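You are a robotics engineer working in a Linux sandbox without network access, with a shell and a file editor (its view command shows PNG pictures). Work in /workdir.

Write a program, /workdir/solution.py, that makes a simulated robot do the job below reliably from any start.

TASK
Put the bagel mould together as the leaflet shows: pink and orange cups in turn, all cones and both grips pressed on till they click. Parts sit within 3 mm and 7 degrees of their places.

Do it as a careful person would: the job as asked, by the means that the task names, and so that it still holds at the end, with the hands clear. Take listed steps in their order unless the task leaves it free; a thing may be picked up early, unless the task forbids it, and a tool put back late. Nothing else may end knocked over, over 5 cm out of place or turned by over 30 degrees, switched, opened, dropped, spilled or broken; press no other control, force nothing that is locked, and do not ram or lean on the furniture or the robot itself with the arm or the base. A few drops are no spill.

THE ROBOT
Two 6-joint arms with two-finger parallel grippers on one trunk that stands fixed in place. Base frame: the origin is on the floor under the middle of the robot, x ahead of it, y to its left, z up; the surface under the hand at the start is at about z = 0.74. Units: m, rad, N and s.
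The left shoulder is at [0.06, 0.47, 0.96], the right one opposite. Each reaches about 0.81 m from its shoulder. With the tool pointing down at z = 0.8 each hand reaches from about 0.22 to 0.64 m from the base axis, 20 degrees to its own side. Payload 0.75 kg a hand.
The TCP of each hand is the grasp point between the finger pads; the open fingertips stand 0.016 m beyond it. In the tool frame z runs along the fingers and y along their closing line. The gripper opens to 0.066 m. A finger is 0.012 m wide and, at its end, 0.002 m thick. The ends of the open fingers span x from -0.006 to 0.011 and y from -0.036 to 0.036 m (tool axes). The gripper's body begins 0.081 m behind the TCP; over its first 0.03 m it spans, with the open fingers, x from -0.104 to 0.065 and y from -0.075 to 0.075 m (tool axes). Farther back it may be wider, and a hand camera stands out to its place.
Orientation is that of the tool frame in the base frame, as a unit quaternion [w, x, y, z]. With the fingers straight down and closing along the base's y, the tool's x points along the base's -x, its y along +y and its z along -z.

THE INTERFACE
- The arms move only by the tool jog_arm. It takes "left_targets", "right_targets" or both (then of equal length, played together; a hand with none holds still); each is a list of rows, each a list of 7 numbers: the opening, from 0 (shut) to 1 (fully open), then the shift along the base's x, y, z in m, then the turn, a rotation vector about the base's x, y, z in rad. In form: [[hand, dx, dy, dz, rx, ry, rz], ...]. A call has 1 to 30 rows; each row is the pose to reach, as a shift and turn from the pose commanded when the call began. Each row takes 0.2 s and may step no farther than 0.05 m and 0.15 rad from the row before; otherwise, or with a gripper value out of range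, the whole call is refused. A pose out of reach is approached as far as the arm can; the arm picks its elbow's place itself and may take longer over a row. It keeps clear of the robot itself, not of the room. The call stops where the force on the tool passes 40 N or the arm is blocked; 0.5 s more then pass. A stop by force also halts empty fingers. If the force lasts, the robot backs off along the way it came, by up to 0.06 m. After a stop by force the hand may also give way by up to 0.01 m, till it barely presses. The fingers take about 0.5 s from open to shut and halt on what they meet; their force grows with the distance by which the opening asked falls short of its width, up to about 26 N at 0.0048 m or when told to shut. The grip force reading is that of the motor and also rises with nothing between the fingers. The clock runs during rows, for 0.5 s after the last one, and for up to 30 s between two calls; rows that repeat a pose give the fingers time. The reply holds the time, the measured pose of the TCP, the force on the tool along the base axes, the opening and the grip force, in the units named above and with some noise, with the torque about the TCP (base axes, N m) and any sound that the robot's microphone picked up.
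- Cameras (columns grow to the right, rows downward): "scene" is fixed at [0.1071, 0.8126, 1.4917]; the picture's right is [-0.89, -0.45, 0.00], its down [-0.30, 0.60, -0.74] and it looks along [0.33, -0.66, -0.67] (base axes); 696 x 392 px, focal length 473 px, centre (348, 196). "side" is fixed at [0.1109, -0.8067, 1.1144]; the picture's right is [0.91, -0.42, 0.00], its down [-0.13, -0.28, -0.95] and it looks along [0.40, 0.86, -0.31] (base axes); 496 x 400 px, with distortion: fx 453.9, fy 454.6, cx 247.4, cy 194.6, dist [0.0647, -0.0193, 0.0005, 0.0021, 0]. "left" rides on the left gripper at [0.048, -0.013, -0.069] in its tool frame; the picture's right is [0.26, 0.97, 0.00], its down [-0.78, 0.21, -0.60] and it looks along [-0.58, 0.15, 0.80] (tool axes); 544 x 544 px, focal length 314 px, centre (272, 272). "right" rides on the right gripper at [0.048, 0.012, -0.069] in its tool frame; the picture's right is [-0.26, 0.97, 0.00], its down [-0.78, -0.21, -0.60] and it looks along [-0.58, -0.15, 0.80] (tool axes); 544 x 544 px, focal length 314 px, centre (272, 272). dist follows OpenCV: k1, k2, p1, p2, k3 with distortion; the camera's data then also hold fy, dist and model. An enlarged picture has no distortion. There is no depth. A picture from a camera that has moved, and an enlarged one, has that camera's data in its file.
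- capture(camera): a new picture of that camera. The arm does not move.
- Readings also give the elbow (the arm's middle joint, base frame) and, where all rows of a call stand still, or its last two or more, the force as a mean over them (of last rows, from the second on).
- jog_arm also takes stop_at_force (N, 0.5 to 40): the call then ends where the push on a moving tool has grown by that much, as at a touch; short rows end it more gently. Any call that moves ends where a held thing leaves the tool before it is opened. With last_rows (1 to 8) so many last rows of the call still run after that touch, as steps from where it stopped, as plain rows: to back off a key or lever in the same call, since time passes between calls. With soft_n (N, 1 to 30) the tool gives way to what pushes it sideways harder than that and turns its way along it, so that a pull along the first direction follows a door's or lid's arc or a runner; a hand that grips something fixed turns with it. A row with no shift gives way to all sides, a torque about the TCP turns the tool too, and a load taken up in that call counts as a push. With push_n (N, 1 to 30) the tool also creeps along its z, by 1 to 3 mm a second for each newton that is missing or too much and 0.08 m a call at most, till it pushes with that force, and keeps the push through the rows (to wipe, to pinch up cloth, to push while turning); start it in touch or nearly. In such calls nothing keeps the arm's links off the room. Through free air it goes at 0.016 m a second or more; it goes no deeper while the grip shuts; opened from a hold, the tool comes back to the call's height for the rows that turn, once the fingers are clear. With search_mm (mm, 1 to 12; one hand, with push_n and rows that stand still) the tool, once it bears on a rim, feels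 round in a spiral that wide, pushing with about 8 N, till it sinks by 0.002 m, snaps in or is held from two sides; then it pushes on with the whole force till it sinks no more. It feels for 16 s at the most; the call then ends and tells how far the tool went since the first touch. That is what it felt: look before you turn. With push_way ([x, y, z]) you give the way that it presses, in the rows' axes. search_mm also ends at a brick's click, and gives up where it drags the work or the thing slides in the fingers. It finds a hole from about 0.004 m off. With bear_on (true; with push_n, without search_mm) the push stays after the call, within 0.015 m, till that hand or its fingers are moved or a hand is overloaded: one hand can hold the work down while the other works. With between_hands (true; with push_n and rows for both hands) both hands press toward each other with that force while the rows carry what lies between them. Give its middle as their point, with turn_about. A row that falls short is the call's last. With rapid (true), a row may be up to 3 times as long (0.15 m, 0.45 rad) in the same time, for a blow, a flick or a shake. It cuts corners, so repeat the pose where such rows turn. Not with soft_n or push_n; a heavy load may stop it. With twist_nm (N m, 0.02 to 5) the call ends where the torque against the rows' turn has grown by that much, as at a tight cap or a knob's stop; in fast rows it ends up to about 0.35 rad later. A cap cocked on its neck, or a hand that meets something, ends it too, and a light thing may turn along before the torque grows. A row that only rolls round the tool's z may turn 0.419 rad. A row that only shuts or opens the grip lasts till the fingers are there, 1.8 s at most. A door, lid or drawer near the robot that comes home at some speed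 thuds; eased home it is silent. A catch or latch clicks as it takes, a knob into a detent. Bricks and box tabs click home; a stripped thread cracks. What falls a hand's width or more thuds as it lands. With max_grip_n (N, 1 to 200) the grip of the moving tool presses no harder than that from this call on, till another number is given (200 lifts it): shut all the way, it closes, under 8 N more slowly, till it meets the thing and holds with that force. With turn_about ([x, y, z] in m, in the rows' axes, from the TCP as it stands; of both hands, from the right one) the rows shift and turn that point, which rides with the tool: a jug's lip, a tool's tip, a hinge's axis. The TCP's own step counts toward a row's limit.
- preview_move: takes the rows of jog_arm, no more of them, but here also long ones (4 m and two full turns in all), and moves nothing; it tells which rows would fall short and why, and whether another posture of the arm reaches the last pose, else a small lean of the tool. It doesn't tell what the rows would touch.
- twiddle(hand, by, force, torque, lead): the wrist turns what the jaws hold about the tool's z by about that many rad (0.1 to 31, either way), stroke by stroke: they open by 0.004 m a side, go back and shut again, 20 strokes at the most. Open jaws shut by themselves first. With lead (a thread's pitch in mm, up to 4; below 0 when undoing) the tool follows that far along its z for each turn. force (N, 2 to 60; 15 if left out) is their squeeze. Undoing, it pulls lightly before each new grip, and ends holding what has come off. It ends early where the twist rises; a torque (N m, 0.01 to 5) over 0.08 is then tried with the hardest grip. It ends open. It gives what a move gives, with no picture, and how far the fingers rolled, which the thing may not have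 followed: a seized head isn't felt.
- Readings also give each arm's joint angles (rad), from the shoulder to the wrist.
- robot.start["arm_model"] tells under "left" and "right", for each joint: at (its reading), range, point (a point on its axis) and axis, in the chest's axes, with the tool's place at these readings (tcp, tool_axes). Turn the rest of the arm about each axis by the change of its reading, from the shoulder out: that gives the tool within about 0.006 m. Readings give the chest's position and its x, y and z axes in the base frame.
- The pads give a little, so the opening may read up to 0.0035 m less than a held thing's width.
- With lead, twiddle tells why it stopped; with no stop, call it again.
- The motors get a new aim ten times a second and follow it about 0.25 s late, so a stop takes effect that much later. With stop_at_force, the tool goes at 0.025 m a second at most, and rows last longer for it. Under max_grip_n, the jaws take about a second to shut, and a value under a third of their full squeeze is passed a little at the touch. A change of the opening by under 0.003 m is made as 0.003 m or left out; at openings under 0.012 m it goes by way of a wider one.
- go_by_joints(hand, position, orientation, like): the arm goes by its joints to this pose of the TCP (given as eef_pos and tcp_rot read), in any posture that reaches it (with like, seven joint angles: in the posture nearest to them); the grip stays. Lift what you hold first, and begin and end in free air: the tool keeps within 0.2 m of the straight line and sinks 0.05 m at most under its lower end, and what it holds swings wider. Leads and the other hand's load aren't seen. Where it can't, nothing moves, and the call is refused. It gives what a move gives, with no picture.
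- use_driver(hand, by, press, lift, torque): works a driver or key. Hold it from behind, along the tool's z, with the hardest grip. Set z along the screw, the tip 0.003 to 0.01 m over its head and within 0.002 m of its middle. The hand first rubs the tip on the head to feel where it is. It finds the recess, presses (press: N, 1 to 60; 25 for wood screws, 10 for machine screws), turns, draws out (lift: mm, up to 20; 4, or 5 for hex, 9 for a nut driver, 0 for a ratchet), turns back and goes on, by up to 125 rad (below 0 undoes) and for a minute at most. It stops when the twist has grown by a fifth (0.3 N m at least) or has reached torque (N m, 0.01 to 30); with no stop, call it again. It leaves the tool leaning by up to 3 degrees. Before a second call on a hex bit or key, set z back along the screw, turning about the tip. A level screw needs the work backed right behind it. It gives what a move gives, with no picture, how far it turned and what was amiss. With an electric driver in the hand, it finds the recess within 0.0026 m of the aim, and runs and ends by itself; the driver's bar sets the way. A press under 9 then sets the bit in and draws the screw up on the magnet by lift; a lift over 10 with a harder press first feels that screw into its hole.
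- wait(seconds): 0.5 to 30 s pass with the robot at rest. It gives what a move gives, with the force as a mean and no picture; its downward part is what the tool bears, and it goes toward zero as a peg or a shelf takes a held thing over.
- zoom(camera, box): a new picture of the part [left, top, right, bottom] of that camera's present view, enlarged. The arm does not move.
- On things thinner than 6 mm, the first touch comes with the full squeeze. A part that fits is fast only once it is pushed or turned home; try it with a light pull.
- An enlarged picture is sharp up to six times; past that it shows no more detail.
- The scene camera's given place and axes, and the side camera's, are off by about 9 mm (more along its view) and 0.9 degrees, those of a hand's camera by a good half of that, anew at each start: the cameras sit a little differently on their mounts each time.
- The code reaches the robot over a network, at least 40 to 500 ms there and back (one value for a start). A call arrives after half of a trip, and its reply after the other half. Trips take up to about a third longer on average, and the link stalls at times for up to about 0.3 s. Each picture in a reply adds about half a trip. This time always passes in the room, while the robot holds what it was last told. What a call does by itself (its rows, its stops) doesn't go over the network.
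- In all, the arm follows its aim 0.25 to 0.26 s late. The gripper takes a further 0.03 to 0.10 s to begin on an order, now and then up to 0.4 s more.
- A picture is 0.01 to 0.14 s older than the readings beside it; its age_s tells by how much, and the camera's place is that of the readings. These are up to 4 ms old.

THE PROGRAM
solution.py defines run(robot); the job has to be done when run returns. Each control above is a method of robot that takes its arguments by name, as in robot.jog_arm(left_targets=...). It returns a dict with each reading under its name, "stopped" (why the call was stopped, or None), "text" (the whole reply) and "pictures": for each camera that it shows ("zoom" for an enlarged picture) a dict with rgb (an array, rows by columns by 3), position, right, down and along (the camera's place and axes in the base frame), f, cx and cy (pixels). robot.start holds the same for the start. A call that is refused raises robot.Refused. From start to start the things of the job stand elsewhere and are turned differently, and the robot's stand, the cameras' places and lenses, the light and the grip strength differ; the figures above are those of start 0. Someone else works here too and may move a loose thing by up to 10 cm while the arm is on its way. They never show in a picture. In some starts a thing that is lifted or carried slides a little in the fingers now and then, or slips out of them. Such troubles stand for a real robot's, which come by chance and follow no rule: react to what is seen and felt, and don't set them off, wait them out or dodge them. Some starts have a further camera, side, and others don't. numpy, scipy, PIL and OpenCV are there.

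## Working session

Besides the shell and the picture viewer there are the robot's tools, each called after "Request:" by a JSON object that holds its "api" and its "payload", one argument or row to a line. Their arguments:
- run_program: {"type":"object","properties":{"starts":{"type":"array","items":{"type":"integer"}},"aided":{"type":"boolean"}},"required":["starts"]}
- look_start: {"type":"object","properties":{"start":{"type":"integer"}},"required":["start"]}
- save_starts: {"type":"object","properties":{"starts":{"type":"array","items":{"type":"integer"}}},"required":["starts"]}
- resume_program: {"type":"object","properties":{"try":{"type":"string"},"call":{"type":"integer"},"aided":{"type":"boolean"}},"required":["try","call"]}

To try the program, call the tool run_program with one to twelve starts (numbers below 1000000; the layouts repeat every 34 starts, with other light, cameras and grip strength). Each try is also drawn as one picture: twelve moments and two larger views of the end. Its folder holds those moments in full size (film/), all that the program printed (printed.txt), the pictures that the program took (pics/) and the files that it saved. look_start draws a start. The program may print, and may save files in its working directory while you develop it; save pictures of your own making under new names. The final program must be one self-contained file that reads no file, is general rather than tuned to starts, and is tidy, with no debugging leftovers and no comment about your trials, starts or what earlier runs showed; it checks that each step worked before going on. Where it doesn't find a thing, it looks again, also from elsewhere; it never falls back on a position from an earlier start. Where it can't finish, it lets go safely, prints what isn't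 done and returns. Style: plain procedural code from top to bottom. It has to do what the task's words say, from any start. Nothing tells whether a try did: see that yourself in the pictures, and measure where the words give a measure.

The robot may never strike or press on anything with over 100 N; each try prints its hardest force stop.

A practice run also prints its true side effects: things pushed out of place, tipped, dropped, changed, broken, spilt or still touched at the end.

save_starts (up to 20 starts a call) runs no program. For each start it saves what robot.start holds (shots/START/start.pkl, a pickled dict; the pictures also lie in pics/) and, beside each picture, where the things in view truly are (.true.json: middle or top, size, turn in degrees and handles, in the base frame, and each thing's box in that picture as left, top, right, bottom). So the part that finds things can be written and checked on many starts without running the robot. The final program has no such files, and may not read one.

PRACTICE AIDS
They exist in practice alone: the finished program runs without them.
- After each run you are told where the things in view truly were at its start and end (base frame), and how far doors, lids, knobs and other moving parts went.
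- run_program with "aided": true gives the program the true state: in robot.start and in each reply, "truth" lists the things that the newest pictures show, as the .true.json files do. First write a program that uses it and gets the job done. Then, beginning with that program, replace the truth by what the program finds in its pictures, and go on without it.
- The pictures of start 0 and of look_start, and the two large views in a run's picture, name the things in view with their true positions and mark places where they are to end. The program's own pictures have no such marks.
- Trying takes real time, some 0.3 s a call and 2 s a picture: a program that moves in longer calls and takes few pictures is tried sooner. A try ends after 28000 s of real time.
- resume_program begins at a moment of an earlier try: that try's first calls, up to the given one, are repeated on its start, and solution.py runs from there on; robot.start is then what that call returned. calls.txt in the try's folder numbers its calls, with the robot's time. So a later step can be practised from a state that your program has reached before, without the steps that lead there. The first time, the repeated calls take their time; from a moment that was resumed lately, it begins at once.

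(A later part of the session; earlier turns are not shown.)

```bash
cd /workdir/dev; cat p1_arm.py p2_see.py
```

```text
"""Puts the bagel mould together as the leaflet shows: pink cups, orange cups, cones, grips.

Both arms are first calibrated with their own cameras against the fingers and the mould's frame.
Every part is then measured close up before it is taken, and again in the fingers before it is set.
"""
import cv2
import numpy as np
from scipy import ndimage
from scipy.spatial.transform import Rotation

TABLE = 0.74
UP = np.array([0.0, 0.0, 1.0])
SIDE = {"left": -1.0, "right": 1.0}
OTHER = {"left": "right", "right": "left"}

# The arm: link lengths, the joint ranges that are used, and each joint's dead band and stiffness.
UPPER_ARM, ELBOW_OFFSET, FOREARM, HAND = 0.30594, 0.1974, 0.300, 0.1998
JOINT_LOW = np.array([-1.2, -1.0, 0.60, -2.5, 0.25, -2.93])
JOINT_HIGH = np.array([1.9, 1.195, 2.70, 2.5, 2.0, 2.93])
DEAD_BAND = np.array([0.003, 0.020, 0.005, 0.002, 0.003, 0.002])
STIFFNESS = np.array([200.0, 290.0, 315.0, 60.0, 90.0, 30.0])

# The hand, in its tool frame: the middle of the fingertips and the camera's nominal mount.
FULL_GAP = 0.066
TIP = np.array([0.0027, 0.0, 0.0168])
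MOUNT_PLACE = {hand: np.array([0.0477, 0.0126 * s, -0.070]) for hand, s in SIDE.items()}
MOUNT_AXES = {hand: Rotation.from_matrix([[-0.256 * s, -0.7757, -0.5769],
                                          [0.9667, -0.2051 * s, -0.1532 * s],
                                          [0.0, -0.5969, 0.8023]]).as_matrix() for hand, s in SIDE.items()}

# The robot with its clock, each arm's state and calibration, and what has been found on the table.
link = {}
arms = {}
world = {}


# ---------------------------------------------------------------- geometry

def length(v):
    return np.linalg.norm(v, axis=-1)


def wrap(angle):
    return (angle + np.pi) % (2 * np.pi) - np.pi


def turn(vector):
    return cv2.Rodrigues(np.array(vector, float))[0]


def turn_of(matrix):
    return Rotation.from_matrix(matrix).as_rotvec()


def about_z(angle):
    c, s = np.cos(angle), np.sin(angle)
    return np.array([[c, -s, 0.0], [s, c, 0.0], [0.0, 0.0, 1.0]])


def about_y(angle):
    c, s = np.cos(angle), np.sin(angle)
    return np.array([[c, 0.0, s], [0.0, 1.0, 0.0], [-s, 0.0, c]])


def bearing(v):
    return np.arctan2(v[1], v[0])


def tool_axes(heading, lean):
    """Closing line level, camera side toward heading; with lean > 0 the fingers point that way too."""
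    return about_z(heading + np.pi) @ about_y(np.pi + lean)


def solve(misses, start, guess, spread, softness, rounds=3):
    """Robust least squares; guess and spread are what is known beforehand."""
    x, spread = np.array(start, float), np.array(spread, float)
    for _ in range(rounds):
        miss = misses(x)
        slope = np.array([misses(x + step) - miss for step in np.diag(1e-4 * spread)]) / 1e-4
        weighted = slope / (1 + (miss / softness) ** 2)
        x -= spread * np.linalg.solve(weighted @ slope.T + np.eye(len(x)), weighted @ miss + (x - guess) / spread)
    return x


# ---------------------------------------------------------------- kinematics

def shoulder(hand):
    return np.array([0.06, -0.47 * SIDE[hand], 0.96])


def forward(hand, q):
    s = SIDE[hand]
    waist = about_z(s * q[0])
    fore = waist @ about_y(q[1] + q[2])
    axes = fore @ about_z(s * q[3]) @ about_y(q[4]) @ about_z(s * q[5])
    elbow = shoulder(hand) + UPPER_ARM * waist @ about_y(q[1] + ELBOW_OFFSET)[:, 2]
    return elbow + FOREARM * fore[:, 2] + HAND * axes[:, 2], axes


def inverse(hand, place, axes):
    """Joint angles with the elbow up and the wrist bent down, or None out of reach."""
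    s = SIDE[hand]
    wrist = place - HAND * axes[:, 2] - shoulder(hand)
    span = np.sqrt(wrist @ wrist)
    if not 0.1 < span < UPPER_ARM + FOREARM:
        return None
    bend = np.arccos((span ** 2 - UPPER_ARM ** 2 - FOREARM ** 2) / (2 * UPPER_ARM * FOREARM))
    lift = np.arccos(wrist[2] / span) - np.arctan2(FOREARM * np.sin(bend), UPPER_ARM + FOREARM * np.cos(bend))
    rest = (about_z(bearing(wrist)) @ about_y(lift + bend)).T @ axes
    return np.array([s * bearing(wrist), lift - ELBOW_OFFSET, bend + ELBOW_OFFSET, s * bearing(rest[:, 2]),
                     np.arccos(max(-1.0, min(1.0, rest[2, 2]))), s * np.arctan2(rest[2, 1], -rest[2, 0])])


def pose_miss(pose, goal):
    return np.r_[goal[0] - pose[0], turn_of(goal[1] @ pose[1].T)]


def jacobian(hand, q):
    pose = forward(hand, q)
    return np.array([pose_miss(pose, forward(hand, q + step)) for step in 1e-5 * np.eye(6)]).T / 1e-5


def tool_pose(hand, q=None):
    """Where the tool truly is at these readings, by the calibration."""
    arm = arms[hand]
    place, axes = forward(hand, (arm["q"] if q is None else q) + arm["offsets"])
    return place + arm["base"], axes


def joints_for(hand, place, axes, slack=0.0):
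    """The readings at which the tool truly has this pose, or None outside the joint ranges."""
    arm = arms[hand]
    q = inverse(hand, place - arm["base"], axes)
    if q is None:
        return None
    q = q - arm["offsets"]
    return q if (q > JOINT_LOW - slack).all() and (q < JOINT_HIGH + slack).all() else None


# ---------------------------------------------------------------- moving

def take_readings(reply):
    link["time"] = reply["time_s"]
    for hand, arm in arms.items():
        arm["q"] = np.delete(np.array(reply[hand + "_joint angles"], float), 2)
        arm["gap"] = reply[hand + "_finger_gap"]


def jog(hand, rows, **options):
    """Sends rows with the present opening. False if they were refused, stopped or out of reach."""
    arm, robot = arms[hand], link["robot"]
    rows = [[min(1.0, arm["opening"] / FULL_GAP)] + [float(v) for v in row] for row in rows]
    try:
        reply = robot.jog_arm(**{hand + "_targets": rows}, **options)
    except robot.Refused:
        return False
    take_readings(reply)
    arm["sounds"] += " " + (reply.get("heard") or "")
    return not reply["stopped"] and "out of reach" not in reply["text"]


def set_gap(hand, gap, **options):
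    """Opens or shuts the fingers, and waits till they are at rest."""
    arm = arms[hand]
    arm["opening"] = float(gap)
    jog(hand, [np.zeros(6)], **options)
    for _ in range(4):
        before = arm["gap"]
        jog(hand, [np.zeros(6)])
        if abs(arm["gap"] - before) < 0.001:
            break


def commanded(hand, aim):
    """The pose to command so that the joints, sagging under the arm's weight, pull toward aim."""
    upper, fore = UPPER_ARM * np.sin(aim[1] + ELBOW_OFFSET), FOREARM * np.sin(aim[1] + aim[2])
    return forward(hand, aim - np.array([0.0, 0.061 * upper + 0.036 * fore, 0.033 * fore, 0.0, 0.0, 0.0]))


def steps(hand, start, end, pace=1.0):
    """Aims on the straight line in joint space, each a row's length from the last."""
    poses = [commanded(hand, aim) for aim in np.linspace(start, end, 7)]
    moves = np.array([pose_miss(a, b) for a, b in zip(poses, poses[1:])])
    rows = 6 * max(length(moves[:, :3]).max() / 0.044, length(moves[:, 3:]).max() / 0.125)
    return list(np.linspace(start, end, int(rows / pace) + 2)[1:])


def play(hand, aims):
    """Sends aims as rows. False if the arm was stopped."""
    arm = arms[hand]
    for batch in np.array_split(aims, len(aims) // 23 + 1):
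        origin = commanded(hand, arm["aim"])
        if not jog(hand, [pose_miss(origin, commanded(hand, aim)) for aim in batch]):
            arm["aim"] = arm["q"]
            return False
        arm["aim"] = batch[-1]
    return True


def drive(hand, waypoints, pace=1.0):
    """Follows straight lines in joint space, leading each joint by its dead band. False if it was stopped."""
    arm = arms[hand]
    here, aims = arm["q"], [arm["aim"]]
    for goal in waypoints:
        lead = np.clip((goal - here) / 0.003, -1, 1) * DEAD_BAND
        lead[1] = np.sign(goal[1] - here[1]) * DEAD_BAND[1] if abs(goal[1] - here[1]) > 3e-4 else 0.0
        if len(aims) == 1 and abs(here + lead - aims[0]).max() > 0.01:
            aims += steps(hand, aims[-1], here + lead)
        aims += steps(hand, aims[-1], goal + lead, pace)
        before, here = here, goal
    if abs(aims[-1] - aims[-2]).max() > 0.03:
        aims.insert(-1, 0.2 * aims[-2] + 0.8 * aims[-1])
    if not play(hand, aims[1:] + aims[-1:]):
        return False
    moved = (arm["q"] - before) * np.sign(lead) > 0.002
    arm["aim"] = arm["q"] + np.where(moved, lead, np.clip(arm["aim"] - arm["q"], -DEAD_BAND, DEAD_BAND))
    return True


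def settle(hand, pose, within, point=TIP, way=UP):
    """Brings a point of the tool onto the line that runs this way through its goal, sparing the stiff shoulder."""
    arm = arms[hand]
    weight = np.array([1.0, 1.0, 0.2, 0.03, 0.03, 0.03])

    def miss_at(q):
        place, axes = tool_pose(hand, q)
        miss = pose_miss((place + axes @ point, axes), (pose[0] + pose[1] @ point, pose[1]))
        miss[:2] -= way[:2] * miss[2] / way[2]
        return miss * weight

    for _ in range(4):
        miss = miss_at(arm["q"])
        note("settle", miss / weight * 1000)
        if length(miss[:3]) < within and length(miss[3:]) < 0.001:
            break
        rows = np.array([miss - miss_at(arm["q"] + step) for step in 1e-5 * np.eye(6)]).T / 1e-5
        damping = np.array([0.02, 0.03, 0.05, 0.02, 0.02, 0.01])
        for _ in range(2):
            step = np.linalg.solve(rows.T @ rows + np.diag(damping ** 2), rows.T @ miss)
            damping[1] = 30.0 if -0.008 < step[1] < 0.001 else damping[1]
        if not drive(hand, [arm["q"] + 0.85 * step]):
            return False
    return length(miss_at(arm["q"])[:3]) < 2.5 * within


def reach(hand, poses, pace=0.6):
    """Moves through nearby tool poses."""
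    waypoints = [joints_for(hand, *pose, slack=0.12) for pose in poses]
    return not any(q is None for q in waypoints) and drive(hand, waypoints, pace)


def lean_on(hand, newtons):
    """Adds a push straight down, by asking each joint for its share of the torque."""
    arm = arms[hand]
    torques = jacobian(hand, arm["q"]).T @ np.r_[-newtons * UP, np.cross(tool_pose(hand)[1] @ TIP, -newtons * UP)]
    return play(hand, [arm["aim"] + share * torques / STIFFNESS for share in (0.5, 1.0, 1.0)])


# ---------------------------------------------------------------- shapes

def lathe(*rings):
    """Points on circles round the z axis, each given by its radius and level."""
    angles = np.linspace(0, 2 * np.pi, 40, endpoint=False)
    return np.vstack([np.c_[r * np.cos(angles), r * np.sin(angles), np.full(40, z)] for r, z in rings])


def slab(half_x, half_y, corner, *levels):
    """A rounded rectangle at these levels."""
    return np.vstack([ring + np.sign(ring) * [half_x - corner, half_y - corner, 0.0]
                      for ring in (lathe((corner, z))[1::2] for z in levels)])


# The frame's origin is the middle of the plate's top; a part's is the middle of its underside.
PLATE = 0.016
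HOLES = [np.array([0.0836 * i, 0.0418 * j, 0.0]) for i in (-1, 0, 1) for j in (-1, 1)]
HOLE_RADIUS = 0.0295
RIBS = [np.array([0.1476 * i, 0.0, 0.0]) for i in (-1, 1)]
FLANGE, CUP_HEIGHT, CUP_FLOOR, CONE_HEIGHT, GRIP_HEIGHT = 0.0138, 0.0285, 0.003, 0.035, 0.016
SOLIDS = {
    "cup": [lathe((0.0321, FLANGE), (0.0324, FLANGE + 0.0013), (0.0321, FLANGE + 0.0026)),
            lathe((0.029, FLANGE), (0.029, CUP_HEIGHT - 0.0008), (0.0284, CUP_HEIGHT)),
            lathe((0.02, 0.0), (0.026, 0.0034), (0.0288, 0.0084), (0.0288, FLANGE))],
    "cone": [lathe((0.0102, 0.0), (0.0107, 0.0006), (0.0079, 0.007)), lathe((0.0082, 0.005), (0.0067, 0.02)),
             lathe((0.0069, 0.018), (0.0067, 0.032), (0.0054, 0.034), (0.002, CONE_HEIGHT))],
    "grip": [np.vstack([slab(0.030 - inset, 0.010 - inset, 0.0028 - 0.65 * inset, level, GRIP_HEIGHT - level)
                        for inset, level in ((0.0027, 0.0), (0.0008, 0.0008), (0.0, 0.0027))])],
    "frame": [slab(0.1336, 0.0918, 0.004, 0.0, -PLATE), slab(0.1596, 0.038, 0.004, 0.0, -0.004)]
             + [slab(0.002, 0.022, 0.001, 0.0, 0.01) + rib for rib in RIBS],
}
CUP_TOP = SOLIDS["cup"][:2]
SHAPE = {"pink": "cup", "orange": "cup", "cone": "cone", "grip": "grip", "frame": "frame"}
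KINDS = ("pink", "orange", "cone", "grip")
MIDDLE = {"cup": 0.016, "cone": 0.0155, "grip": 0.008}

# The ways in which each part can rest on a level, upright first.
LYING = about_y(np.radians(96.5))
ATTITUDES = {"cup": [np.eye(3)], "cone": [np.eye(3), LYING, about_z(np.pi) @ LYING],
             "grip": [turn([quarters * np.pi / 2, 0, 0]) for quarters in range(4)]}


def solids(thing):
    return SOLIDS[SHAPE[thing["kind"]]]


def middle(part):
    return part["pose"][0] + MIDDLE[SHAPE[part["kind"]]] * part["pose"][1][:, 2]


def resting(shape, spot, axes, level=TABLE):
    """The pose in which a part with these axes rests on a level, its middle over the spot."""
    lowest = min((piece @ axes[2]).min() for piece in SOLIDS[shape])
    return np.r_[spot[:2] - MIDDLE[shape] * axes[:2, 2], level - lowest], axes


def frame_lines(pose):
    """The plate's edges as a camera sees them: short lines that have the plate on their left."""
    def facing(lines):
        sight, out = -pose[0] @ pose[1] - lines.mean(1), np.cross(lines[:, 1] - lines[:, 0], UP)
        return (sight * out).sum(1) / length(out) / length(sight)

    circle = lathe((HOLE_RADIUS, 0.0))[::-1]
    holes = np.vstack([np.stack([circle, np.roll(circle, -1, axis=0)], 1) + hole for hole in HOLES])
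    holes[facing(holes) > 0, :, 2] = -0.003
    lines = [holes]
    for a, b, count, skirt in (((-0.125, -0.0918), (0.125, -0.0918), 50, True),
                               ((0.1336, -0.085), (0.1336, -0.045), 12, True),
                               ((0.137, -0.0395), (0.154, -0.0354), 12, False),
                               ((0.1597, -0.029), (0.1597, 0.029), 30, False),
                               ((0.154, 0.0354), (0.137, 0.0395), 12, False),
                               ((0.1336, 0.045), (0.1336, 0.085), 12, True)):
        row = np.linspace((*a, 0.0), (*b, 0.0), count + 1)
        both = np.vstack([np.stack([row[:-1], row[1:]], 1) * sign for sign in (1, -1)])
        lines.append(both[facing(both) < 0.04] if skirt else both)
    return np.vstack(lines)


def finger_lines(gap):
    """The edges that outline both fingertips in the hand's camera."""
    lines = []
    for a, b, count in (((0.0096, 0.0125, -0.024), (0.005, 0.001, 0.0), 12), ((0.005, 0.0, 0.0), (-0.005, 0.0, 0.0), 8),
                        ((-0.005, 0.0, 0.0), (-0.0172, 0.0033, -0.036), 12)):
        row = np.linspace(a, b, count + 3)[1:-1] + TIP + [0.0, gap / 2, 0.0]
        lines += [np.stack([row[:-1], row[1:]], 1), np.stack([row[1:], row[:-1]], 1) * [1, -1, 1]]
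    return np.vstack(lines)


def finger_solids(gap):
    corners = np.array([(x, y, z) for z, xs, ys in ((0.0, (-0.005, 0.005), (0.0, 0.002)),
                                                    (-0.06, (-0.026, 0.017), (0.005, 0.031)),
                                                    (-0.085, (-0.034, 0.02), (0.007, 0.031))) for x in xs for y in ys])
    return [(corners + TIP + [0.0, gap / 2, 0.0]) * [1, s, 1] for s in (1, -1)]


# ---------------------------------------------------------------- pictures

# The least tint that tells a cup, and a grip.
RED, TEAL = 0.067, 0.17


def take_view(hand):
    return as_view(hand, link["robot"].capture(camera=hand)["pictures"][hand])


def as_view(hand, picture):
    """A picture with the joint readings at its moment, as the camera's given pose tells them."""
    arm = arms[hand]
    given = Rotation.from_matrix(np.array([picture[key] for key in ("right", "down", "along")]).T)
    axes = given.as_matrix() @ MOUNT_AXES[hand].T
    weight = np.repeat([4.0, 1.0], 3)
    miss = pose_miss(forward(hand, arm["q"]), (np.array(picture["position"]) - axes @ MOUNT_PLACE[hand], axes)) * weight
    rows = jacobian(hand, arm["q"]) * weight[:, None]
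    q = arm["q"] + np.linalg.solve(rows.T @ rows + 0.3 * np.eye(6), rows.T @ miss)
    link["views"] = link.get("views", 0) + 1
    return {"hand": hand, "q": q, "gap": arm["gap"], "rgb": np.array(picture["rgb"]), "f": picture["f"],
            "centre": np.array([picture["cx"], picture["cy"]]) - 0.5, "number": link["views"], "features": {}}


def camera_pose(view):
    arm = arms[view["hand"]]
    place, axes = tool_pose(view["hand"], view["q"])
    return place + axes @ arm["camera"][0], axes @ arm["camera"][1]


def seen_from(camera, pose):
    """A pose in the axes of another."""
    return (pose[0] - camera[0]) @ camera[1], camera[1].T @ pose[1]


def carried(carrier, pose):
    """The reverse of seen_from."""
    return carrier[0] + carrier[1] @ pose[0], carrier[1] @ pose[1]


def pixels(view, pose, points):
    """Where points of a thing show whose pose is given in the camera's axes."""
    local = points @ pose[1].T + pose[0]
    return view["centre"] + view["f"] * local[..., :2] / np.maximum(local[..., 2:], 0.004)


def base_pixels(view, points):
    return pixels(view, seen_from(camera_pose(view), (np.zeros(3), np.eye(3))), points)


def on_level(view, spots, height):
    """The points at this height that show at these pixels."""
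    place, axes = camera_pose(view)
    rays = np.c_[(np.reshape(spots, (-1, 2)) - view["centre"]) / view["f"], np.ones(np.size(spots) // 2)] @ axes.T
    return place + rays * (height - place[2]) / np.minimum(rays[:, 2:], -0.02)


def paint(mask, view, pose, pieces, margin):
    for piece in pieces:
        if (piece @ pose[1][2] + pose[0][2]).max() > 0.004:
            hull = cv2.convexHull(np.round(pixels(view, pose, piece)).astype(np.int32))
            cv2.fillConvexPoly(mask, hull, 1)
            cv2.polylines(mask, [hull], True, 1, 2 * margin)
    return mask


def finger_mask(view, margin=4):
    pose = seen_from(arms[view["hand"]]["camera"], (np.zeros(3), np.eye(3)))
    return paint(np.zeros(view["rgb"].shape[:2], np.uint8), view, pose, finger_solids(view["gap"]), margin)


def things_mask(view, things, margin=4):
    """The fingers and these things, as they should show."""
    mask, camera = finger_mask(view), camera_pose(view)
    for thing in things:
        paint(mask, view, seen_from(camera, thing["pose"]), solids(thing), margin)
    return mask


def feature(view, name):
    if name not in view["features"]:
        view["features"][name] = highlight(view["rgb"], name)
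    return view["features"][name]


def highlight(rgb, name):
    """A picture in which the named thing or tint is brighter than what lies around it."""
    rgb = cv2.GaussianBlur(rgb.astype(np.float32), (0, 0), 0.8)
    r, g, b = cv2.split(rgb)
    total = r + g + b + 30
    if name == "frame":
        return np.log(r + b + 20) * 1.5
    if name == "cone":
        return np.log(np.maximum(np.minimum(g, b) - 0.7 * abs(r - g), 0) + 40) * 2
    if name in ("cup", "grip"):
        return (r - g if name == "cup" else (g + b) / 2 - r) / 40
    if name in ("red", "teal"):
        return (r - g if name == "red" else (g + b) / 2 - r) / total
    dark = np.median(rgb[total < np.percentile(total, 8)], axis=0) + 0.1
    tint = length(rgb - (total[..., None] - 30) * dark / dark.sum()) / (total + 30)
    return -np.minimum(tint / 0.03 + np.maximum(total - 360, 0) / 150, 1.3)


def sample(image, spots, outside=0.0):
    rows = spots.reshape(len(spots), -1, 2).astype(np.float32)
    values = cv2.remap(image, rows, None, cv2.INTER_LINEAR, borderValue=outside)
    return values.reshape(spots.shape[:-1] + image.shape[2:])


# ---------------------------------------------------------------- fitting outlines

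def silhouette(view, pose, pieces, most=120):
    """The outline of a union of convex pieces, as short lines."""
    spots = [pixels(view, pose, piece).astype(np.float32) for piece in pieces]
    hulls = [cv2.convexHull(spot, clockwise=True, returnPoints=False).ravel() for spot in spots]
    lines = []
    for i, (piece, spot, hull) in enumerate(zip(pieces, spots, hulls)):
        loop = np.r_[hull, hull[0]]
        along = np.r_[0.0, np.cumsum(length(np.diff(spot[loop], axis=0)))]
        marks = np.linspace(0.0, along[-1], int(np.clip(along[-1] / 4, 24, most)))
        row = np.array([np.interp(marks, along, column) for column in piece[loop].T]).T
        others = [spots[j][hulls[j]] for j in range(len(pieces)) if j != i]
        outer = [all(cv2.pointPolygonTest(other, (float(u), float(v)), True) < 0.2 for other in others)
                 for u, v in pixels(view, pose, (row[1:] + row[:-1]) / 2)]
        lines.append(np.stack([row[:-1], row[1:]], 1)[outer])
    return np.vstack(lines)


def line_normals(view, pose, lines):
    ends = pixels(view, pose, lines)
    along = ends[:, 1] - ends[:, 0]
    return ends.mean(1), along[:, ::-1] * [-1, 1] / (length(along)[:, None] + 1e-9)


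def match_edges(view, image, hidden, pose, lines, span):
    """For each line in sight, the steepest fall of the image across it."""
    spots, normals = line_normals(view, pose, lines)
    sight = sample(hidden.astype(np.float32), spots, 1.0) == 0
    sight &= (spots > 3).all(1) & (spots < np.array(hidden.shape[::-1]) - 4).all(1)
    if not sight.any():
        return {"points": np.zeros((0, 3)), "edges": np.zeros((0, 2)), "normals": np.zeros((0, 2)), "sight": sight}
    spots, normals = spots[sight], normals[sight]
    offsets = np.arange(-span - 2, span + 2.1, 0.5)
    across = np.clip(spots[:, None] + normals[:, None] * offsets[:, None], 0, np.array(hidden.shape[::-1]) - 1)
    fall = -ndimage.gaussian_filter1d(sample(image, across), 1.3, axis=1, order=1)
    best, each = fall[:, 4:-4].argmax(1) + 4, np.arange(len(spots))
    a, b, c = fall[each, best - 1], fall[each, best], fall[each, best + 1]
    shift = offsets[best] + 0.5 * np.clip((a - c) / np.minimum(2 * (a - 2 * b + c), -1e-9), -1, 1)
    edges = spots + normals * shift[:, None]
    clear = (b > 0.02) & (sample(hidden.astype(np.float32), edges, 1.0) == 0)
    return {"points": lines[sight].mean(1)[clear], "edges": edges[clear], "normals": normals[clear], "sight": sight}


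def edge_misses(view, pose, match):
    return ((pixels(view, pose, match["points"]) - match["edges"]) * match["normals"]).sum(1)


def fit_outline(view, layers, pose_of, spread, spans, start=None):
    """Fits a pose to edges. Each layer is an image, what is hidden in it, and the lines that should show at a pose."""
    guess = np.zeros(6)
    x = np.array(guess if start is None else start, float)
    for span in spans:
        pose = pose_of(x)
        matches = [match_edges(view, image, hidden, pose, lines_at(pose), span) for image, hidden, lines_at in layers]
        match = {key: np.concatenate([each[key] for each in matches]) for key in matches[0]}
        if len(match["points"]) < 8:
            return {"x": x, "share": 0.0, "sight": 0.0, "count": 0}
        noise = max(1.5, span / 3)
        x = solve(lambda y: edge_misses(view, pose_of(y), match) / noise, x, guess, spread, max(0.5, span / 5) / noise)
    count = np.exp(-(edge_misses(view, pose_of(x), match) / 1.2) ** 2).sum()
    return {"x": x, "share": count / match["sight"].sum(), "sight": match["sight"].mean(), "count": count}


def nudged(pose, x):
    return pose[0] + x[:3], turn(x[3:]) @ pose[1]


# ---------------------------------------------------------------- the table from above

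CELL = 0.002
GRID = np.stack(np.meshgrid(np.arange(0.1, 1.1, CELL), np.arange(-0.9, 0.9, CELL), [0.0]), -1)[:, :, 0]
ROBOT_STAND = np.where(GRID[..., 0] < 0.215, 0.84, TABLE).astype(np.float32)


def cell_of(points):
    return (points[..., :2] - GRID[0, 0, :2]) / CELL


def from_above(view, image, height, margin=4):
    """The image on the level grid; zero where it shows nothing."""
    open_view = np.where(finger_mask(view, margin), 0, image).astype(np.float32)
    return sample(open_view, base_pixels(view, GRID + height * UP))


def greenness(rgb):
    return rgb @ np.array([-1.0, 2.0, -1.0]) / (rgb.sum(-1) + 30)


def table_colour(view):
    """The usual colour of the table in this picture."""
    spots = np.mgrid[4:view["rgb"].shape[0]:8, 4:view["rgb"].shape[1]:8].reshape(2, -1)
    places = on_level(view, spots[::-1].T, TABLE)
    colours = cv2.blur(view["rgb"], (5, 5))[tuple(spots)].astype(float)
    usable = (finger_mask(view, 20)[tuple(spots)] == 0) & (colours[:, 1] < 1.5 * colours[:, 0])
    usable &= (abs(places[:, 0] - 0.5) < 0.3) & (abs(places[:, 1]) < 0.65)
    green = np.where(usable, greenness(colours), 0.0)
    return np.median(colours[green >= 0.5 * np.percentile(green, 98.5)], axis=0)


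def over_table(view, name):
    """By how much each pixel exceeds the table in a feature."""
    return feature(view, name) - highlight(table_colour(view)[None, None], name)[0, 0]


def coloured(view):
    """Where cups and grips show, with a margin."""
    tinted = (feature(view, "red") > RED) | (feature(view, "teal") > TEAL)
    return cv2.dilate(tinted.astype(np.uint8), np.ones((7, 7)))


def frame_stencil(yaw):
    grid = np.stack(np.meshgrid(*[np.arange(-48, 49) * 2 * CELL] * 2, [0.0]), -1)[:, :, 0] @ about_z(yaw)
    x, y = abs(grid[..., 0]), abs(grid[..., 1])
    plate = ((x < 0.134) & (y < 0.092)) | ((x < 0.16) & (y < 0.036))
    holes = np.any([length(grid - hole) < HOLE_RADIUS for hole in HOLES], axis=0)
    return (np.where(plate & ~holes, 1.0, np.where(holes, -1.2, -0.6)) * ((x < 0.17) & (y < 0.115))).astype(np.float32)


def spot_frame(view, sight):
    """The frame's pose in the camera's axes, sought all over a picture; None if it does not show."""
    bright = np.where(feature(view, "red") > 0.055, -1.0, np.clip((over_table(view, "frame") - 0.4) * 5, -1, 1))
    plan = from_above(view, bright, TABLE + PLATE, 20)[::2, ::2].copy()
    finds = [(cv2.minMaxLoc(cv2.matchTemplate(plan, frame_stencil(yaw), cv2.TM_CCORR)), yaw)
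             for yaw in np.radians(np.arange(0, 180, 4))]
    for _ in range(2):
        (_, _, _, (column, row)), yaw = max(finds, key=lambda find: find[0][1])
        place = GRID[2 * (row + 48), 2 * (column + 48)] + (TABLE + PLATE) * UP
        sighted = sight_frame(view, (place, about_z(yaw)), sight)
        if sighted is not None:
            return sighted
        finds = [find for find in finds if abs(np.sin(find[1] - yaw)) > 0.5]
    return None


def sight_frame(view, pose, sight):
    """The frame's pose in the camera's axes, by its outline alone; None if it does not fit."""
    rough = seen_from(camera_pose(view), pose)
    lines = frame_lines(rough)
    layer = feature(view, "frame"), finger_mask(view, 8) | coloured(view), lambda _: lines
    fit = fit_outline(view, [layer], lambda x: nudged(rough, x), [0.03] * 3 + [0.1] * 3, (20, 14, 9, 6, 4, 3, 2))
    return nudged(rough, fit["x"]) if fit["share"] > 0.72 and fit["sight"] > sight else None


def level_pose(pose):
    """A frame pose laid flat on the table."""
    return np.r_[pose[0][:2], TABLE + PLATE], about_z(bearing(pose[1][:, 0]))


# ---------------------------------------------------------------- calibration

def calibrate_camera(views):
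    """Finds how the camera sits on the hand from where the fingertips show."""
    hand = views[0]["hand"]
    nominal, tool = (MOUNT_PLACE[hand], MOUNT_AXES[hand]), (np.zeros(3), np.eye(3))
    images, lines = [feature(view, "fingers") for view in views], finger_lines(views[0]["gap"])
    normals = line_normals(views[0], seen_from(nominal, tool), lines)[1]
    shifts = np.stack(np.meshgrid(*[np.arange(-0.015, 0.0151, 0.0015)] * 3), -1).reshape(-1, 3)
    spots = pixels(views[0], seen_from(nominal, tool), lines.mean(1) - shifts[:, None])
    image = np.mean(images, axis=0)
    contrast = (sample(image, spots - 4 * normals) - sample(image, spots + 4 * normals)).mean(1)
    layer = image, np.zeros(image.shape), lambda _: lines
    fit = fit_outline(views[0], [layer], lambda x: seen_from(nudged(nominal, x), tool), [0.01] * 3 + [0.012] * 3,
                      (8, 5, 3, 2), np.r_[shifts[contrast.argmax()], 0, 0, 0])
    arms[hand]["mount"] = arms[hand]["camera"] = nudged(nominal, fit["x"])
    return fit["share"]


def calibrate_arms(sightings):
    """Fits each arm's joint offsets, and the frame's pose, to (view, frame in camera) pairs. Returns their misses."""
    place, axes = world["frame"]["pose"]

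    def misses(x):
        world["frame"]["pose"] = nudged((place, axes), np.r_[x[:2], 0, 0, 0, x[2]])
        for arm, y in zip(arms.values(), x[3:].reshape(2, 15)):
            arm["offsets"], arm["base"], arm["camera"] = y[:6], y[6:9], nudged(arm["mount"], y[9:])
        rows = []
        for view, sighted in sightings:
            camera = camera_pose(view)
            expected = seen_from(camera, world["frame"]["pose"])
            if expected[1][:, 0] @ sighted[1][:, 0] < 0:
                expected = expected[0], expected[1] @ about_z(np.pi)
            rows.append(pose_miss(expected, sighted) / np.repeat([0.0004 + 0.001 * sighted[0][2], 0.005], 3))
        return np.concatenate(rows)

    joints, base, camera_mount = [0.02, 0.012, 0.012, 0.06, 0.06, 0.06], [0.003] * 3, [0.0004] * 3 + [0.006] * 3
    spread = np.r_[0.1, 0.1, 0.3, np.tile(joints + base + camera_mount, 2)]
    guess = np.r_[0, 0, 0, np.tile(np.r_[np.zeros(8), 0.003, np.zeros(6)], 2)]
    x = solve(misses, solve(misses, guess, guess, spread, 1000.0), guess, spread, 2.5)
    return abs(misses(x)).reshape(-1, 6).max(1)
```

```bash
cd /workdir/dev; cat p3_find.py
```

```text
# ---------------------------------------------------------------- finding things

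# By how much a part's patch is shrunk to part it from its neighbours, and the least and most area that is left.
PATCH = {"cup": (0.014, 4e-4, 4e-3), "cone": (0.002, 1e-4, 1.2e-3), "grip": (0.004, 3e-4, 2.5e-3)}


def largest_patch(mask, radius):
    patches = cv2.morphologyEx(mask.astype(np.uint8), cv2.MORPH_OPEN, disc(radius))
    count, labels, stats, _ = cv2.connectedComponentsWithStats(patches)
    return (labels == 1 + stats[1:, cv2.CC_STAT_AREA].argmax()).astype(np.uint8) if count > 1 else patches


def map_room(views):
    """Maps the table's top, and the leaflet as a steep slope that begins at its foot."""
    bare, bright = np.zeros((2,) + GRID.shape[:2])
    for view in views:
        light = over_table(view, "frame")
        green = greenness(cv2.blur(view["rgb"].astype(np.float32), (5, 5))) > 0.5 * greenness(table_colour(view))
        bare += from_above(view, np.where(green & (abs(light) < 0.6), 1.0, -0.5), TABLE, 12)
        white = (light > 0.6) & (feature(view, "red") < RED) & (things_mask(view, [world["frame"]], 8) == 0)
        bright += from_above(view, np.where(white, 1.0, -0.5), TABLE, 12)
    top = largest_patch(bare > 0, 0.012)
    world["table"] = cv2.fillConvexPoly(top, cv2.convexHull(cv2.findNonZero(top)), 1)
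    leaflet = largest_patch((bright > 0) & (GRID[..., 0] > 0.55) & (world["table"] > 0), 0.012)
    depth = np.cumsum(np.maximum.accumulate(leaflet, axis=1), axis=1) * CELL
    slope = (TABLE + np.minimum(3.0 * depth, 0.3)).astype(np.float32)
    world["room"] = np.maximum(cv2.dilate(slope, disc(0.012)), ROBOT_STAND)


def placed_parts():
    return [seat["part"] for seat in world["seats"] if seat["part"] is not None]


def is_taken(spot):
    """Whether a mounted part sits here."""
    return any(length(spot[:2] - middle(part)[:2]) < 0.025 for part in placed_parts())


def shows_table(view):
    """Where the line of sight meets the table's top, rather than the floor beyond its edge."""
    rows, columns = view["rgb"].shape[:2]
    places = on_level(view, np.mgrid[:columns, :rows].T, TABLE)
    return height_under(cv2.erode(world["table"], disc(0.006)), places).reshape(rows, columns) > 0


def part_mask(view, shape):
    red = feature(view, "red") > RED
    if shape == "cone":
        cups = cv2.dilate(red.astype(np.uint8), np.ones((5, 5)))
        others = things_mask(view, [world["frame"]] + placed_parts(), 5) | cups
        return (over_table(view, shape) > np.where(shows_table(view), 0.6, 1.1)) & (others == 0)
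    return red if shape == "cup" else feature(view, "teal") > TEAL


def blobs(view, mask, shape):
    """The middle and the bearing of each patch on the table that is about as large as such a part."""
    shrink, least, most = PATCH[shape]
    plan = (from_above(view, mask, TABLE + 0.012, 2) > 0.5).astype(np.uint8)
    plan = cv2.erode(cv2.morphologyEx(plan, cv2.MORPH_CLOSE, disc(shrink / 3)), disc(shrink))
    _, labels, stats, _ = cv2.connectedComponentsWithStats(plan)
    areas = stats[:, cv2.CC_STAT_AREA] * CELL ** 2
    for label in np.flatnonzero((areas > least) & (areas < most)):
        points = GRID[labels == label]
        spot = points.mean(0)
        if height_under(world["table"], spot) and height_under(world["room"], spot) < TABLE + 0.05:
            yield spot, bearing(np.linalg.eigh(np.cov(points[:, :2].T))[1][:, 1])


def spans_for(view, pose, slack):
    """Search widths in pixels, from this many metres down to the finest."""
    return np.round(np.geomspace(np.clip(slack * view["f"] / pose[0][2], 3, 30), 2, 5))


def fit_part(view, shape, pose, spread, slack, hidden, axes=np.eye(3), pieces=None, along=None, start=None):
    """Fits a part's outline near a pose; spread tells how far a point on its axis may be off and turned."""
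    camera, pivot = camera_pose(view), (along or MIDDLE[shape]) * pose[1][:, 2]

    def moved(x):
        turned = turn(axes @ x[3:])
        return pose[0] + axes @ x[:3] + pivot - turned @ pivot, turned @ pose[1]

    layer = feature(view, shape), hidden, lambda seen: silhouette(view, seen, pieces or SOLIDS[shape])
    spans = spans_for(view, seen_from(camera, pose), slack)
    fit = fit_outline(view, [layer], lambda x: seen_from(camera, moved(x)), spread, spans, start)
    return dict(fit, pose=moved(fit["x"]))


def on_frame(point, margin):
    x, y, _ = abs((point - world["frame"]["pose"][0]) @ world["frame"]["pose"][1]) - margin
    return any(x < piece[:, 0].max() and y < piece[:, 1].max() for piece in SOLIDS["frame"])


def slot_shows(view, pose):
    """1 if a grip's dark slot shows where this pose has it, -1 if it does not, 0 if it would face away."""
    sight = pose[0] - camera_pose(view)[0]
    if pose[1][:, 2] @ sight < 0.3 * length(sight):
        return 0
    lines = np.array([np.linspace((-0.018, y, 0.0), (0.018, y, 0.0), 12) for y in (0.0, -0.005, 0.005)])
    slot, *rims = np.median(sample(view["rgb"], base_pixels(view, lines @ pose[1].T + pose[0]))[..., 1], axis=1)
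    note("slot", slot / (min(rims) + 1.0), pose[1][:, 2] @ sight / length(sight))
    return 1 if slot < 0.8 * min(rims) else -1


def likeliest(view, shape, fits):
    """The best of these fits. A grip's outline leaves doubt, so its slot counts too, and how it lay before."""
    if shape != "grip":
        return max(fits, key=lambda fit: fit["share"])
    before = next((part["pose"][1][:, 2] for part in world["parts"]
                   if part["kind"] == shape and length((middle(part) - fits[0]["pose"][0])[:2]) < 0.03), UP)
    return max(fits, key=lambda fit: fit["share"] * (1 + 0.12 * before @ fit["pose"][1][:, 2]
                                                     + 0.35 * slot_shows(view, fit["pose"])))


def fit_askew(view, shape, spot, yaw):
    """Fits a part that may lie at any height and tilt on the frame."""
    hidden, pixel = things_mask(view, placed_parts() + in_hand(view), 2), base_pixels(view, spot + (TABLE + 0.012) * UP)
    guesses = [(about_z(yaw) @ axes, TABLE + height) for axes in ATTITUDES[shape] for height in (0.004, 0.016, 0.028)]
    if shape == "cup":
        guesses += [(turn(0.52 * about_z(way)[:, 0]), TABLE + 0.004) for way in ROUND[::2]]
    poses = [resting(shape, on_level(view, pixel, level + MIDDLE[shape])[0], axes, level) for axes, level in guesses]
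    fits = [fit_part(view, shape, pose, [0.006, 0.006, 0.005, 0.15, 0.15, 0.2], 0.008, hidden) for pose in poses]
    note("askew", shape, *[v for fit in sorted(fits, key=lambda f: -f["share"])[:2] for v in (fit["pose"][0] * 1000, fit["pose"][1][:2, 2] * 100, fit["share"], fit["sight"])])
    return likeliest(view, shape, fits)


def find_parts(view, shape, mask):
    """The loose parts of one shape in this picture: at rest on the table, or askew on the frame."""
    hidden, found = things_mask(view, in_hand(view)), []
    for spot, yaw in blobs(view, mask, shape):
        if is_taken(spot):
            continue
        poses = [resting(shape, spot, about_z(yaw) @ axes) for axes in ATTITUDES[shape]]
        fits = [fit_part(view, shape, pose, [0.006, 0.006, 0.002, 1e-4, 1e-4, 0.3], 0.005, hidden) for pose in poses]
        fit = likeliest(view, shape, fits)
        if shape != "cone" and on_frame(spot, 0.025) and (fit["share"] < 0.85 or on_frame(spot, 0.0)):
            fit = likeliest(view, shape, [fit, fit_askew(view, shape, spot, yaw)])
        if fit["share"] > 0.5 and fit["sight"] > 0.55:
            part = {"kind": shape, "pose": fit["pose"], "view": view["number"],
                    "merit": fit["share"] * fit["sight"] - 0.6 * length(spot + TABLE * UP - camera_pose(view)[0])}
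            if shape == "cup":
                inside = base_pixels(view, lathe((0.02, 0.02)) + fit["pose"][0])
                _, g, b = np.median(sample(view["rgb"], inside[None])[0], axis=0)
                part["kind"] = "pink" if b > 0.85 * g else "orange"
            found.append(part)
    return found


def forget(part):
    world["parts"] = [other for other in world["parts"] if other is not part]


def note_parts(view, wanted=None):
    """Brings the list of loose parts up to date with a picture; the wanted one always takes the new pose."""
    for shape in MIDDLE:
        covers = placed_parts() + in_hand(view) + ([] if shape == "cup" else [world["frame"]])
        hidden = things_mask(view, covers, 10).astype(np.float32)
        mask = part_mask(view, shape) & (things_mask(view, in_hand(view), 8) == 0)
        for part in [part for part in world["parts"] if SHAPE[part["kind"]] == shape]:
            spots = base_pixels(view, middle(part) + lathe((0.003, 0.0), (0.008, 0.0)))
            if not sample(hidden, spots, 1.0).any() and not sample(mask.astype(np.float32), spots).any():
                forget(part)
        for new in find_parts(view, shape, mask):
            old = next((part for part in world["parts"] if SHAPE[part["kind"]] == shape
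                        and length(middle(part)[:2] - middle(new)[:2]) < (0.02 if shape == "cone" else 0.03)), None)
            if old is None:
                world["parts"].append(dict(new, failures=[]))
            elif old is wanted or new["merit"] > old["merit"]:
                old.update(new)


def seat_pose(seat):
    return carried(world["frame"]["pose"], (seat["place"], seat["axes"]))


def shift_frame(pose):
    """Notes a new pose of the frame; what sits in it goes along, and no longer passes for a loose part."""
    for part in placed_parts():
        part["pose"] = carried(pose, seen_from(world["frame"]["pose"], part["pose"]))
    world["frame"]["pose"] = pose
    world["parts"] = [part for part in world["parts"] if not is_taken(middle(part))]


def note_frame(view):
    """Finds the frame anew in a picture from above. False if it does not show."""
    old = world["frame"]["pose"]
    sighted = sight_frame(view, old, 0.25) or spot_frame(view, 0.25)
    if sighted is None:
        return False
    place, axes = level_pose(carried(camera_pose(view), sighted))
    shift_frame((place, axes if axes[:, 0] @ old[1][:, 0] > 0 else axes @ about_z(np.pi)))
    return True


def in_hand(view):
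    """The held part, as a list of none or one."""
    arm, tool = arms[view["hand"]], tool_pose(view["hand"], view["q"])
    return [] if arm["held"] is None else [dict(arm["held"], pose=carried(tool, arm["hold"]))]


def track_frame(view, pivot):
    """Refits the frame's pose close up, as it shows around the pivot. False if it is not there."""
    camera, (place, axes) = camera_pose(view), level_pose(world["frame"]["pose"])

    def moved(x):
        return pivot + x[:3] + turn(x[3:]) @ (place - pivot), turn(x[3:]) @ axes

    lines = frame_lines(seen_from(camera, (place, axes)))
    lines = lines[length(lines[:, 0] @ axes.T + place - pivot) < 0.16]
    parts = world["parts"] + placed_parts() + in_hand(view)
    layers = [(feature(view, "frame"), things_mask(view, parts, 6), lambda _: lines)]
    cups = [seat["part"] for seat in world["seats"] if seat["part"] is not None and SHAPE[seat["kind"]] == "cup"]
    near = [piece + seat["place"] for seat in world["seats"] for piece in CUP_TOP
            if any(seat["part"] is cup for cup in cups) and length(seat_pose(seat)[0] - pivot) < 0.14]
    if near:
        others = [part for part in parts if not any(part is cup for cup in cups)]
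        rims = silhouette(view, seen_from(camera, (place, axes)), near, 36)
        layers.append((feature(view, "cup"), things_mask(view, others, 6), lambda _: rims))
    spread = [0.005, 0.005, 0.002, 0.005, 0.005, 0.03]
    fit = fit_outline(view, layers, lambda x: seen_from(camera, moved(x)), spread, (18, 11, 6, 4, 3, 2))
    note("frame", fit["x"] * 1000, fit["share"], fit["count"])
    if fit["share"] < 0.45 or fit["count"] < 12:
        return False
    shift_frame(moved(fit["x"]))
    return True


def track_hold(view):
    """Refits how the held part sits in the fingers. False if it does not show there.

    A cone that has touched something has more likely swung about the pinch than slid.
    """
    arm, tool, part = arms[view["hand"]], tool_pose(view["hand"], view["q"]), in_hand(view)[0]
    shape, style, across = SHAPE[part["kind"]], arm["grasp"]["style"], arm["hold"][1][1]
    squash = 0.0 if shape == "cone" else max(0.0, 1 - (view["gap"] + 0.0007) / style["width"])
    pieces = [piece - squash * np.outer(piece @ across, across) for piece in SOLIDS[shape]]
    hidden, swung = finger_mask(view, 3), shape == "cone" and arm["touched"]

    def fit_from(start, spread, slack):
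        return fit_part(view, shape, part["pose"], spread, slack, hidden, tool[1], pieces, style["along"], start)

    spread = [0.0008, 0.0005, 0.0008, 0.01, 0.1, 0.01] if swung else [0.003, 0.0005, 0.002, 0.01, 0.02, 0.01]
    fit = fit_from(None, spread, 0.005)
    if fit["share"] < 0.8:
        tilts, swing = ((0,), [0.005, 0.01, 0.005]) if shape == "cup" else ((0, -0.3, 0.3), [0.04, 0.15, 0.08])
        spread = [0.005, 0.001, 0.005] + swing
        slides = [(x, 0, z, 0, tilt, 0) for x in (0, -0.005, 0.005) for z in (0, 0.006) for tilt in tilts]
        fits = [fit_from(slide, spread, 0.004) for slide in slides]
        slid = max(fits, key=lambda fit: fit["count"] * (1 - 0.3 * abs(fit["x"][4])))
        note("slid?", slid["x"] * 1000, slid["share"], slid["count"] / (fit["count"] + 0.1))
        fit = slid if slid["share"] > fit["share"] + 0.1 and slid["count"] > fit["count"] else fit
    note("hold", fit["x"] * 1000, fit["share"], fit["sight"])
    if fit["share"] < 0.4:
        return False
    arm["hold"] = seen_from(tool, fit["pose"])
    return True


def track_cup(view, seat):
    """Refits the cup that a cone's seat lies in. False if it is not there."""
    cup = seat["cup"]["part"]
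    hidden = things_mask(view, [part for part in placed_parts() if part is not cup] + in_hand(view), 3)
    spread = [0.003, 0.003, 0.0015, 0.005, 0.005, 1e-4]
    fit = fit_part(view, "cup", seat_pose(seat["cup"]), spread, 0.005, hidden, pieces=CUP_TOP)
    note("cup", fit["x"] * 1000, fit["share"], fit["sight"])
    if fit["share"] < 0.45:
        return False
    cup["pose"] = fit["pose"]
    seat["place"] = seen_from(world["frame"]["pose"], carried(fit["pose"], (CUP_FLOOR * UP, np.eye(3))))[0]
    return True


def note_jam(view, seat):
    """Whether a close picture shows the seat's cup stuck above its place; if so, it counts as loose again."""
    cup, spread = seat["part"], [0.003, 0.003, 0.003, 0.08, 0.08, 0.06]
    hidden = things_mask(view, [part for part in placed_parts() if part is not cup] + in_hand(view), 3)
    tilts = (0, 0), (0.11, 0), (-0.11, 0), (0, 0.11), (0, -0.11)
    starts = [np.zeros(6)] + [(0, 0, 0.004, *tilt, 0) for tilt in tilts]
    fits = [fit_part(view, "cup", seat_pose(seat), spread, 0.004, hidden, pieces=CUP_TOP, start=x) for x in starts]
    fit = max(fits, key=lambda fit: fit["count"])
    jammed = fit["share"] > 0.8 and fit["x"][2] > 0.0028 and length(fit["x"][:2]) < 0.006
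    note("JAM" if jammed else "no jam", fit["x"] * 1000, fit["share"])
    if jammed:
        seat["part"] = None
        world["parts"].append(dict(cup, pose=fit["pose"], failures=[]))
    return jammed


def sits_well(view, seat):
    """Whether the picture shows the seat's part in its place; None if the seat is hidden."""
    shape, pose = SHAPE[seat["kind"]], seat_pose(seat)
    if shape == "cone":
        spots = base_pixels(view, lathe((0.003, CONE_HEIGHT - 0.004)) + pose[0])
        if sample(things_mask(view, in_hand(view)).astype(np.float32), spots, 1.0).any():
            return None
        red, white = (np.median(sample(image, spots)) for image in (feature(view, "red"), over_table(view, "cone")))
        note("sits cone", red * 100, white)
        return bool(red < 0.055 and white > 0.4)
    others = [part for part in placed_parts()
              if part is not seat["part"] and (shape == "cup" or part["kind"] != "cone")]
    hidden = things_mask(view, others + in_hand(view), 3)
    spots = base_pixels(view, solids(seat)[0] @ pose[1].T + pose[0])
    if (sample(hidden.astype(np.float32), spots, 1.0) > 0).mean() > 0.5:
        return None
    pieces = CUP_TOP if shape == "cup" else SOLIDS[shape]
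    fit = fit_part(view, shape, pose, [0.003, 0.003, 0.002, 0.06, 0.06, 0.06], 0.004, hidden, pieces=pieces)
    note("sits", shape, fit["x"] * 1000, fit["share"], fit["sight"])
    miss = fit["x"]
    return bool(fit["share"] > 0.55 and length(miss[:2]) < 0.005 and miss[2] < 0.0025 and length(miss[3:]) < 0.12)
```

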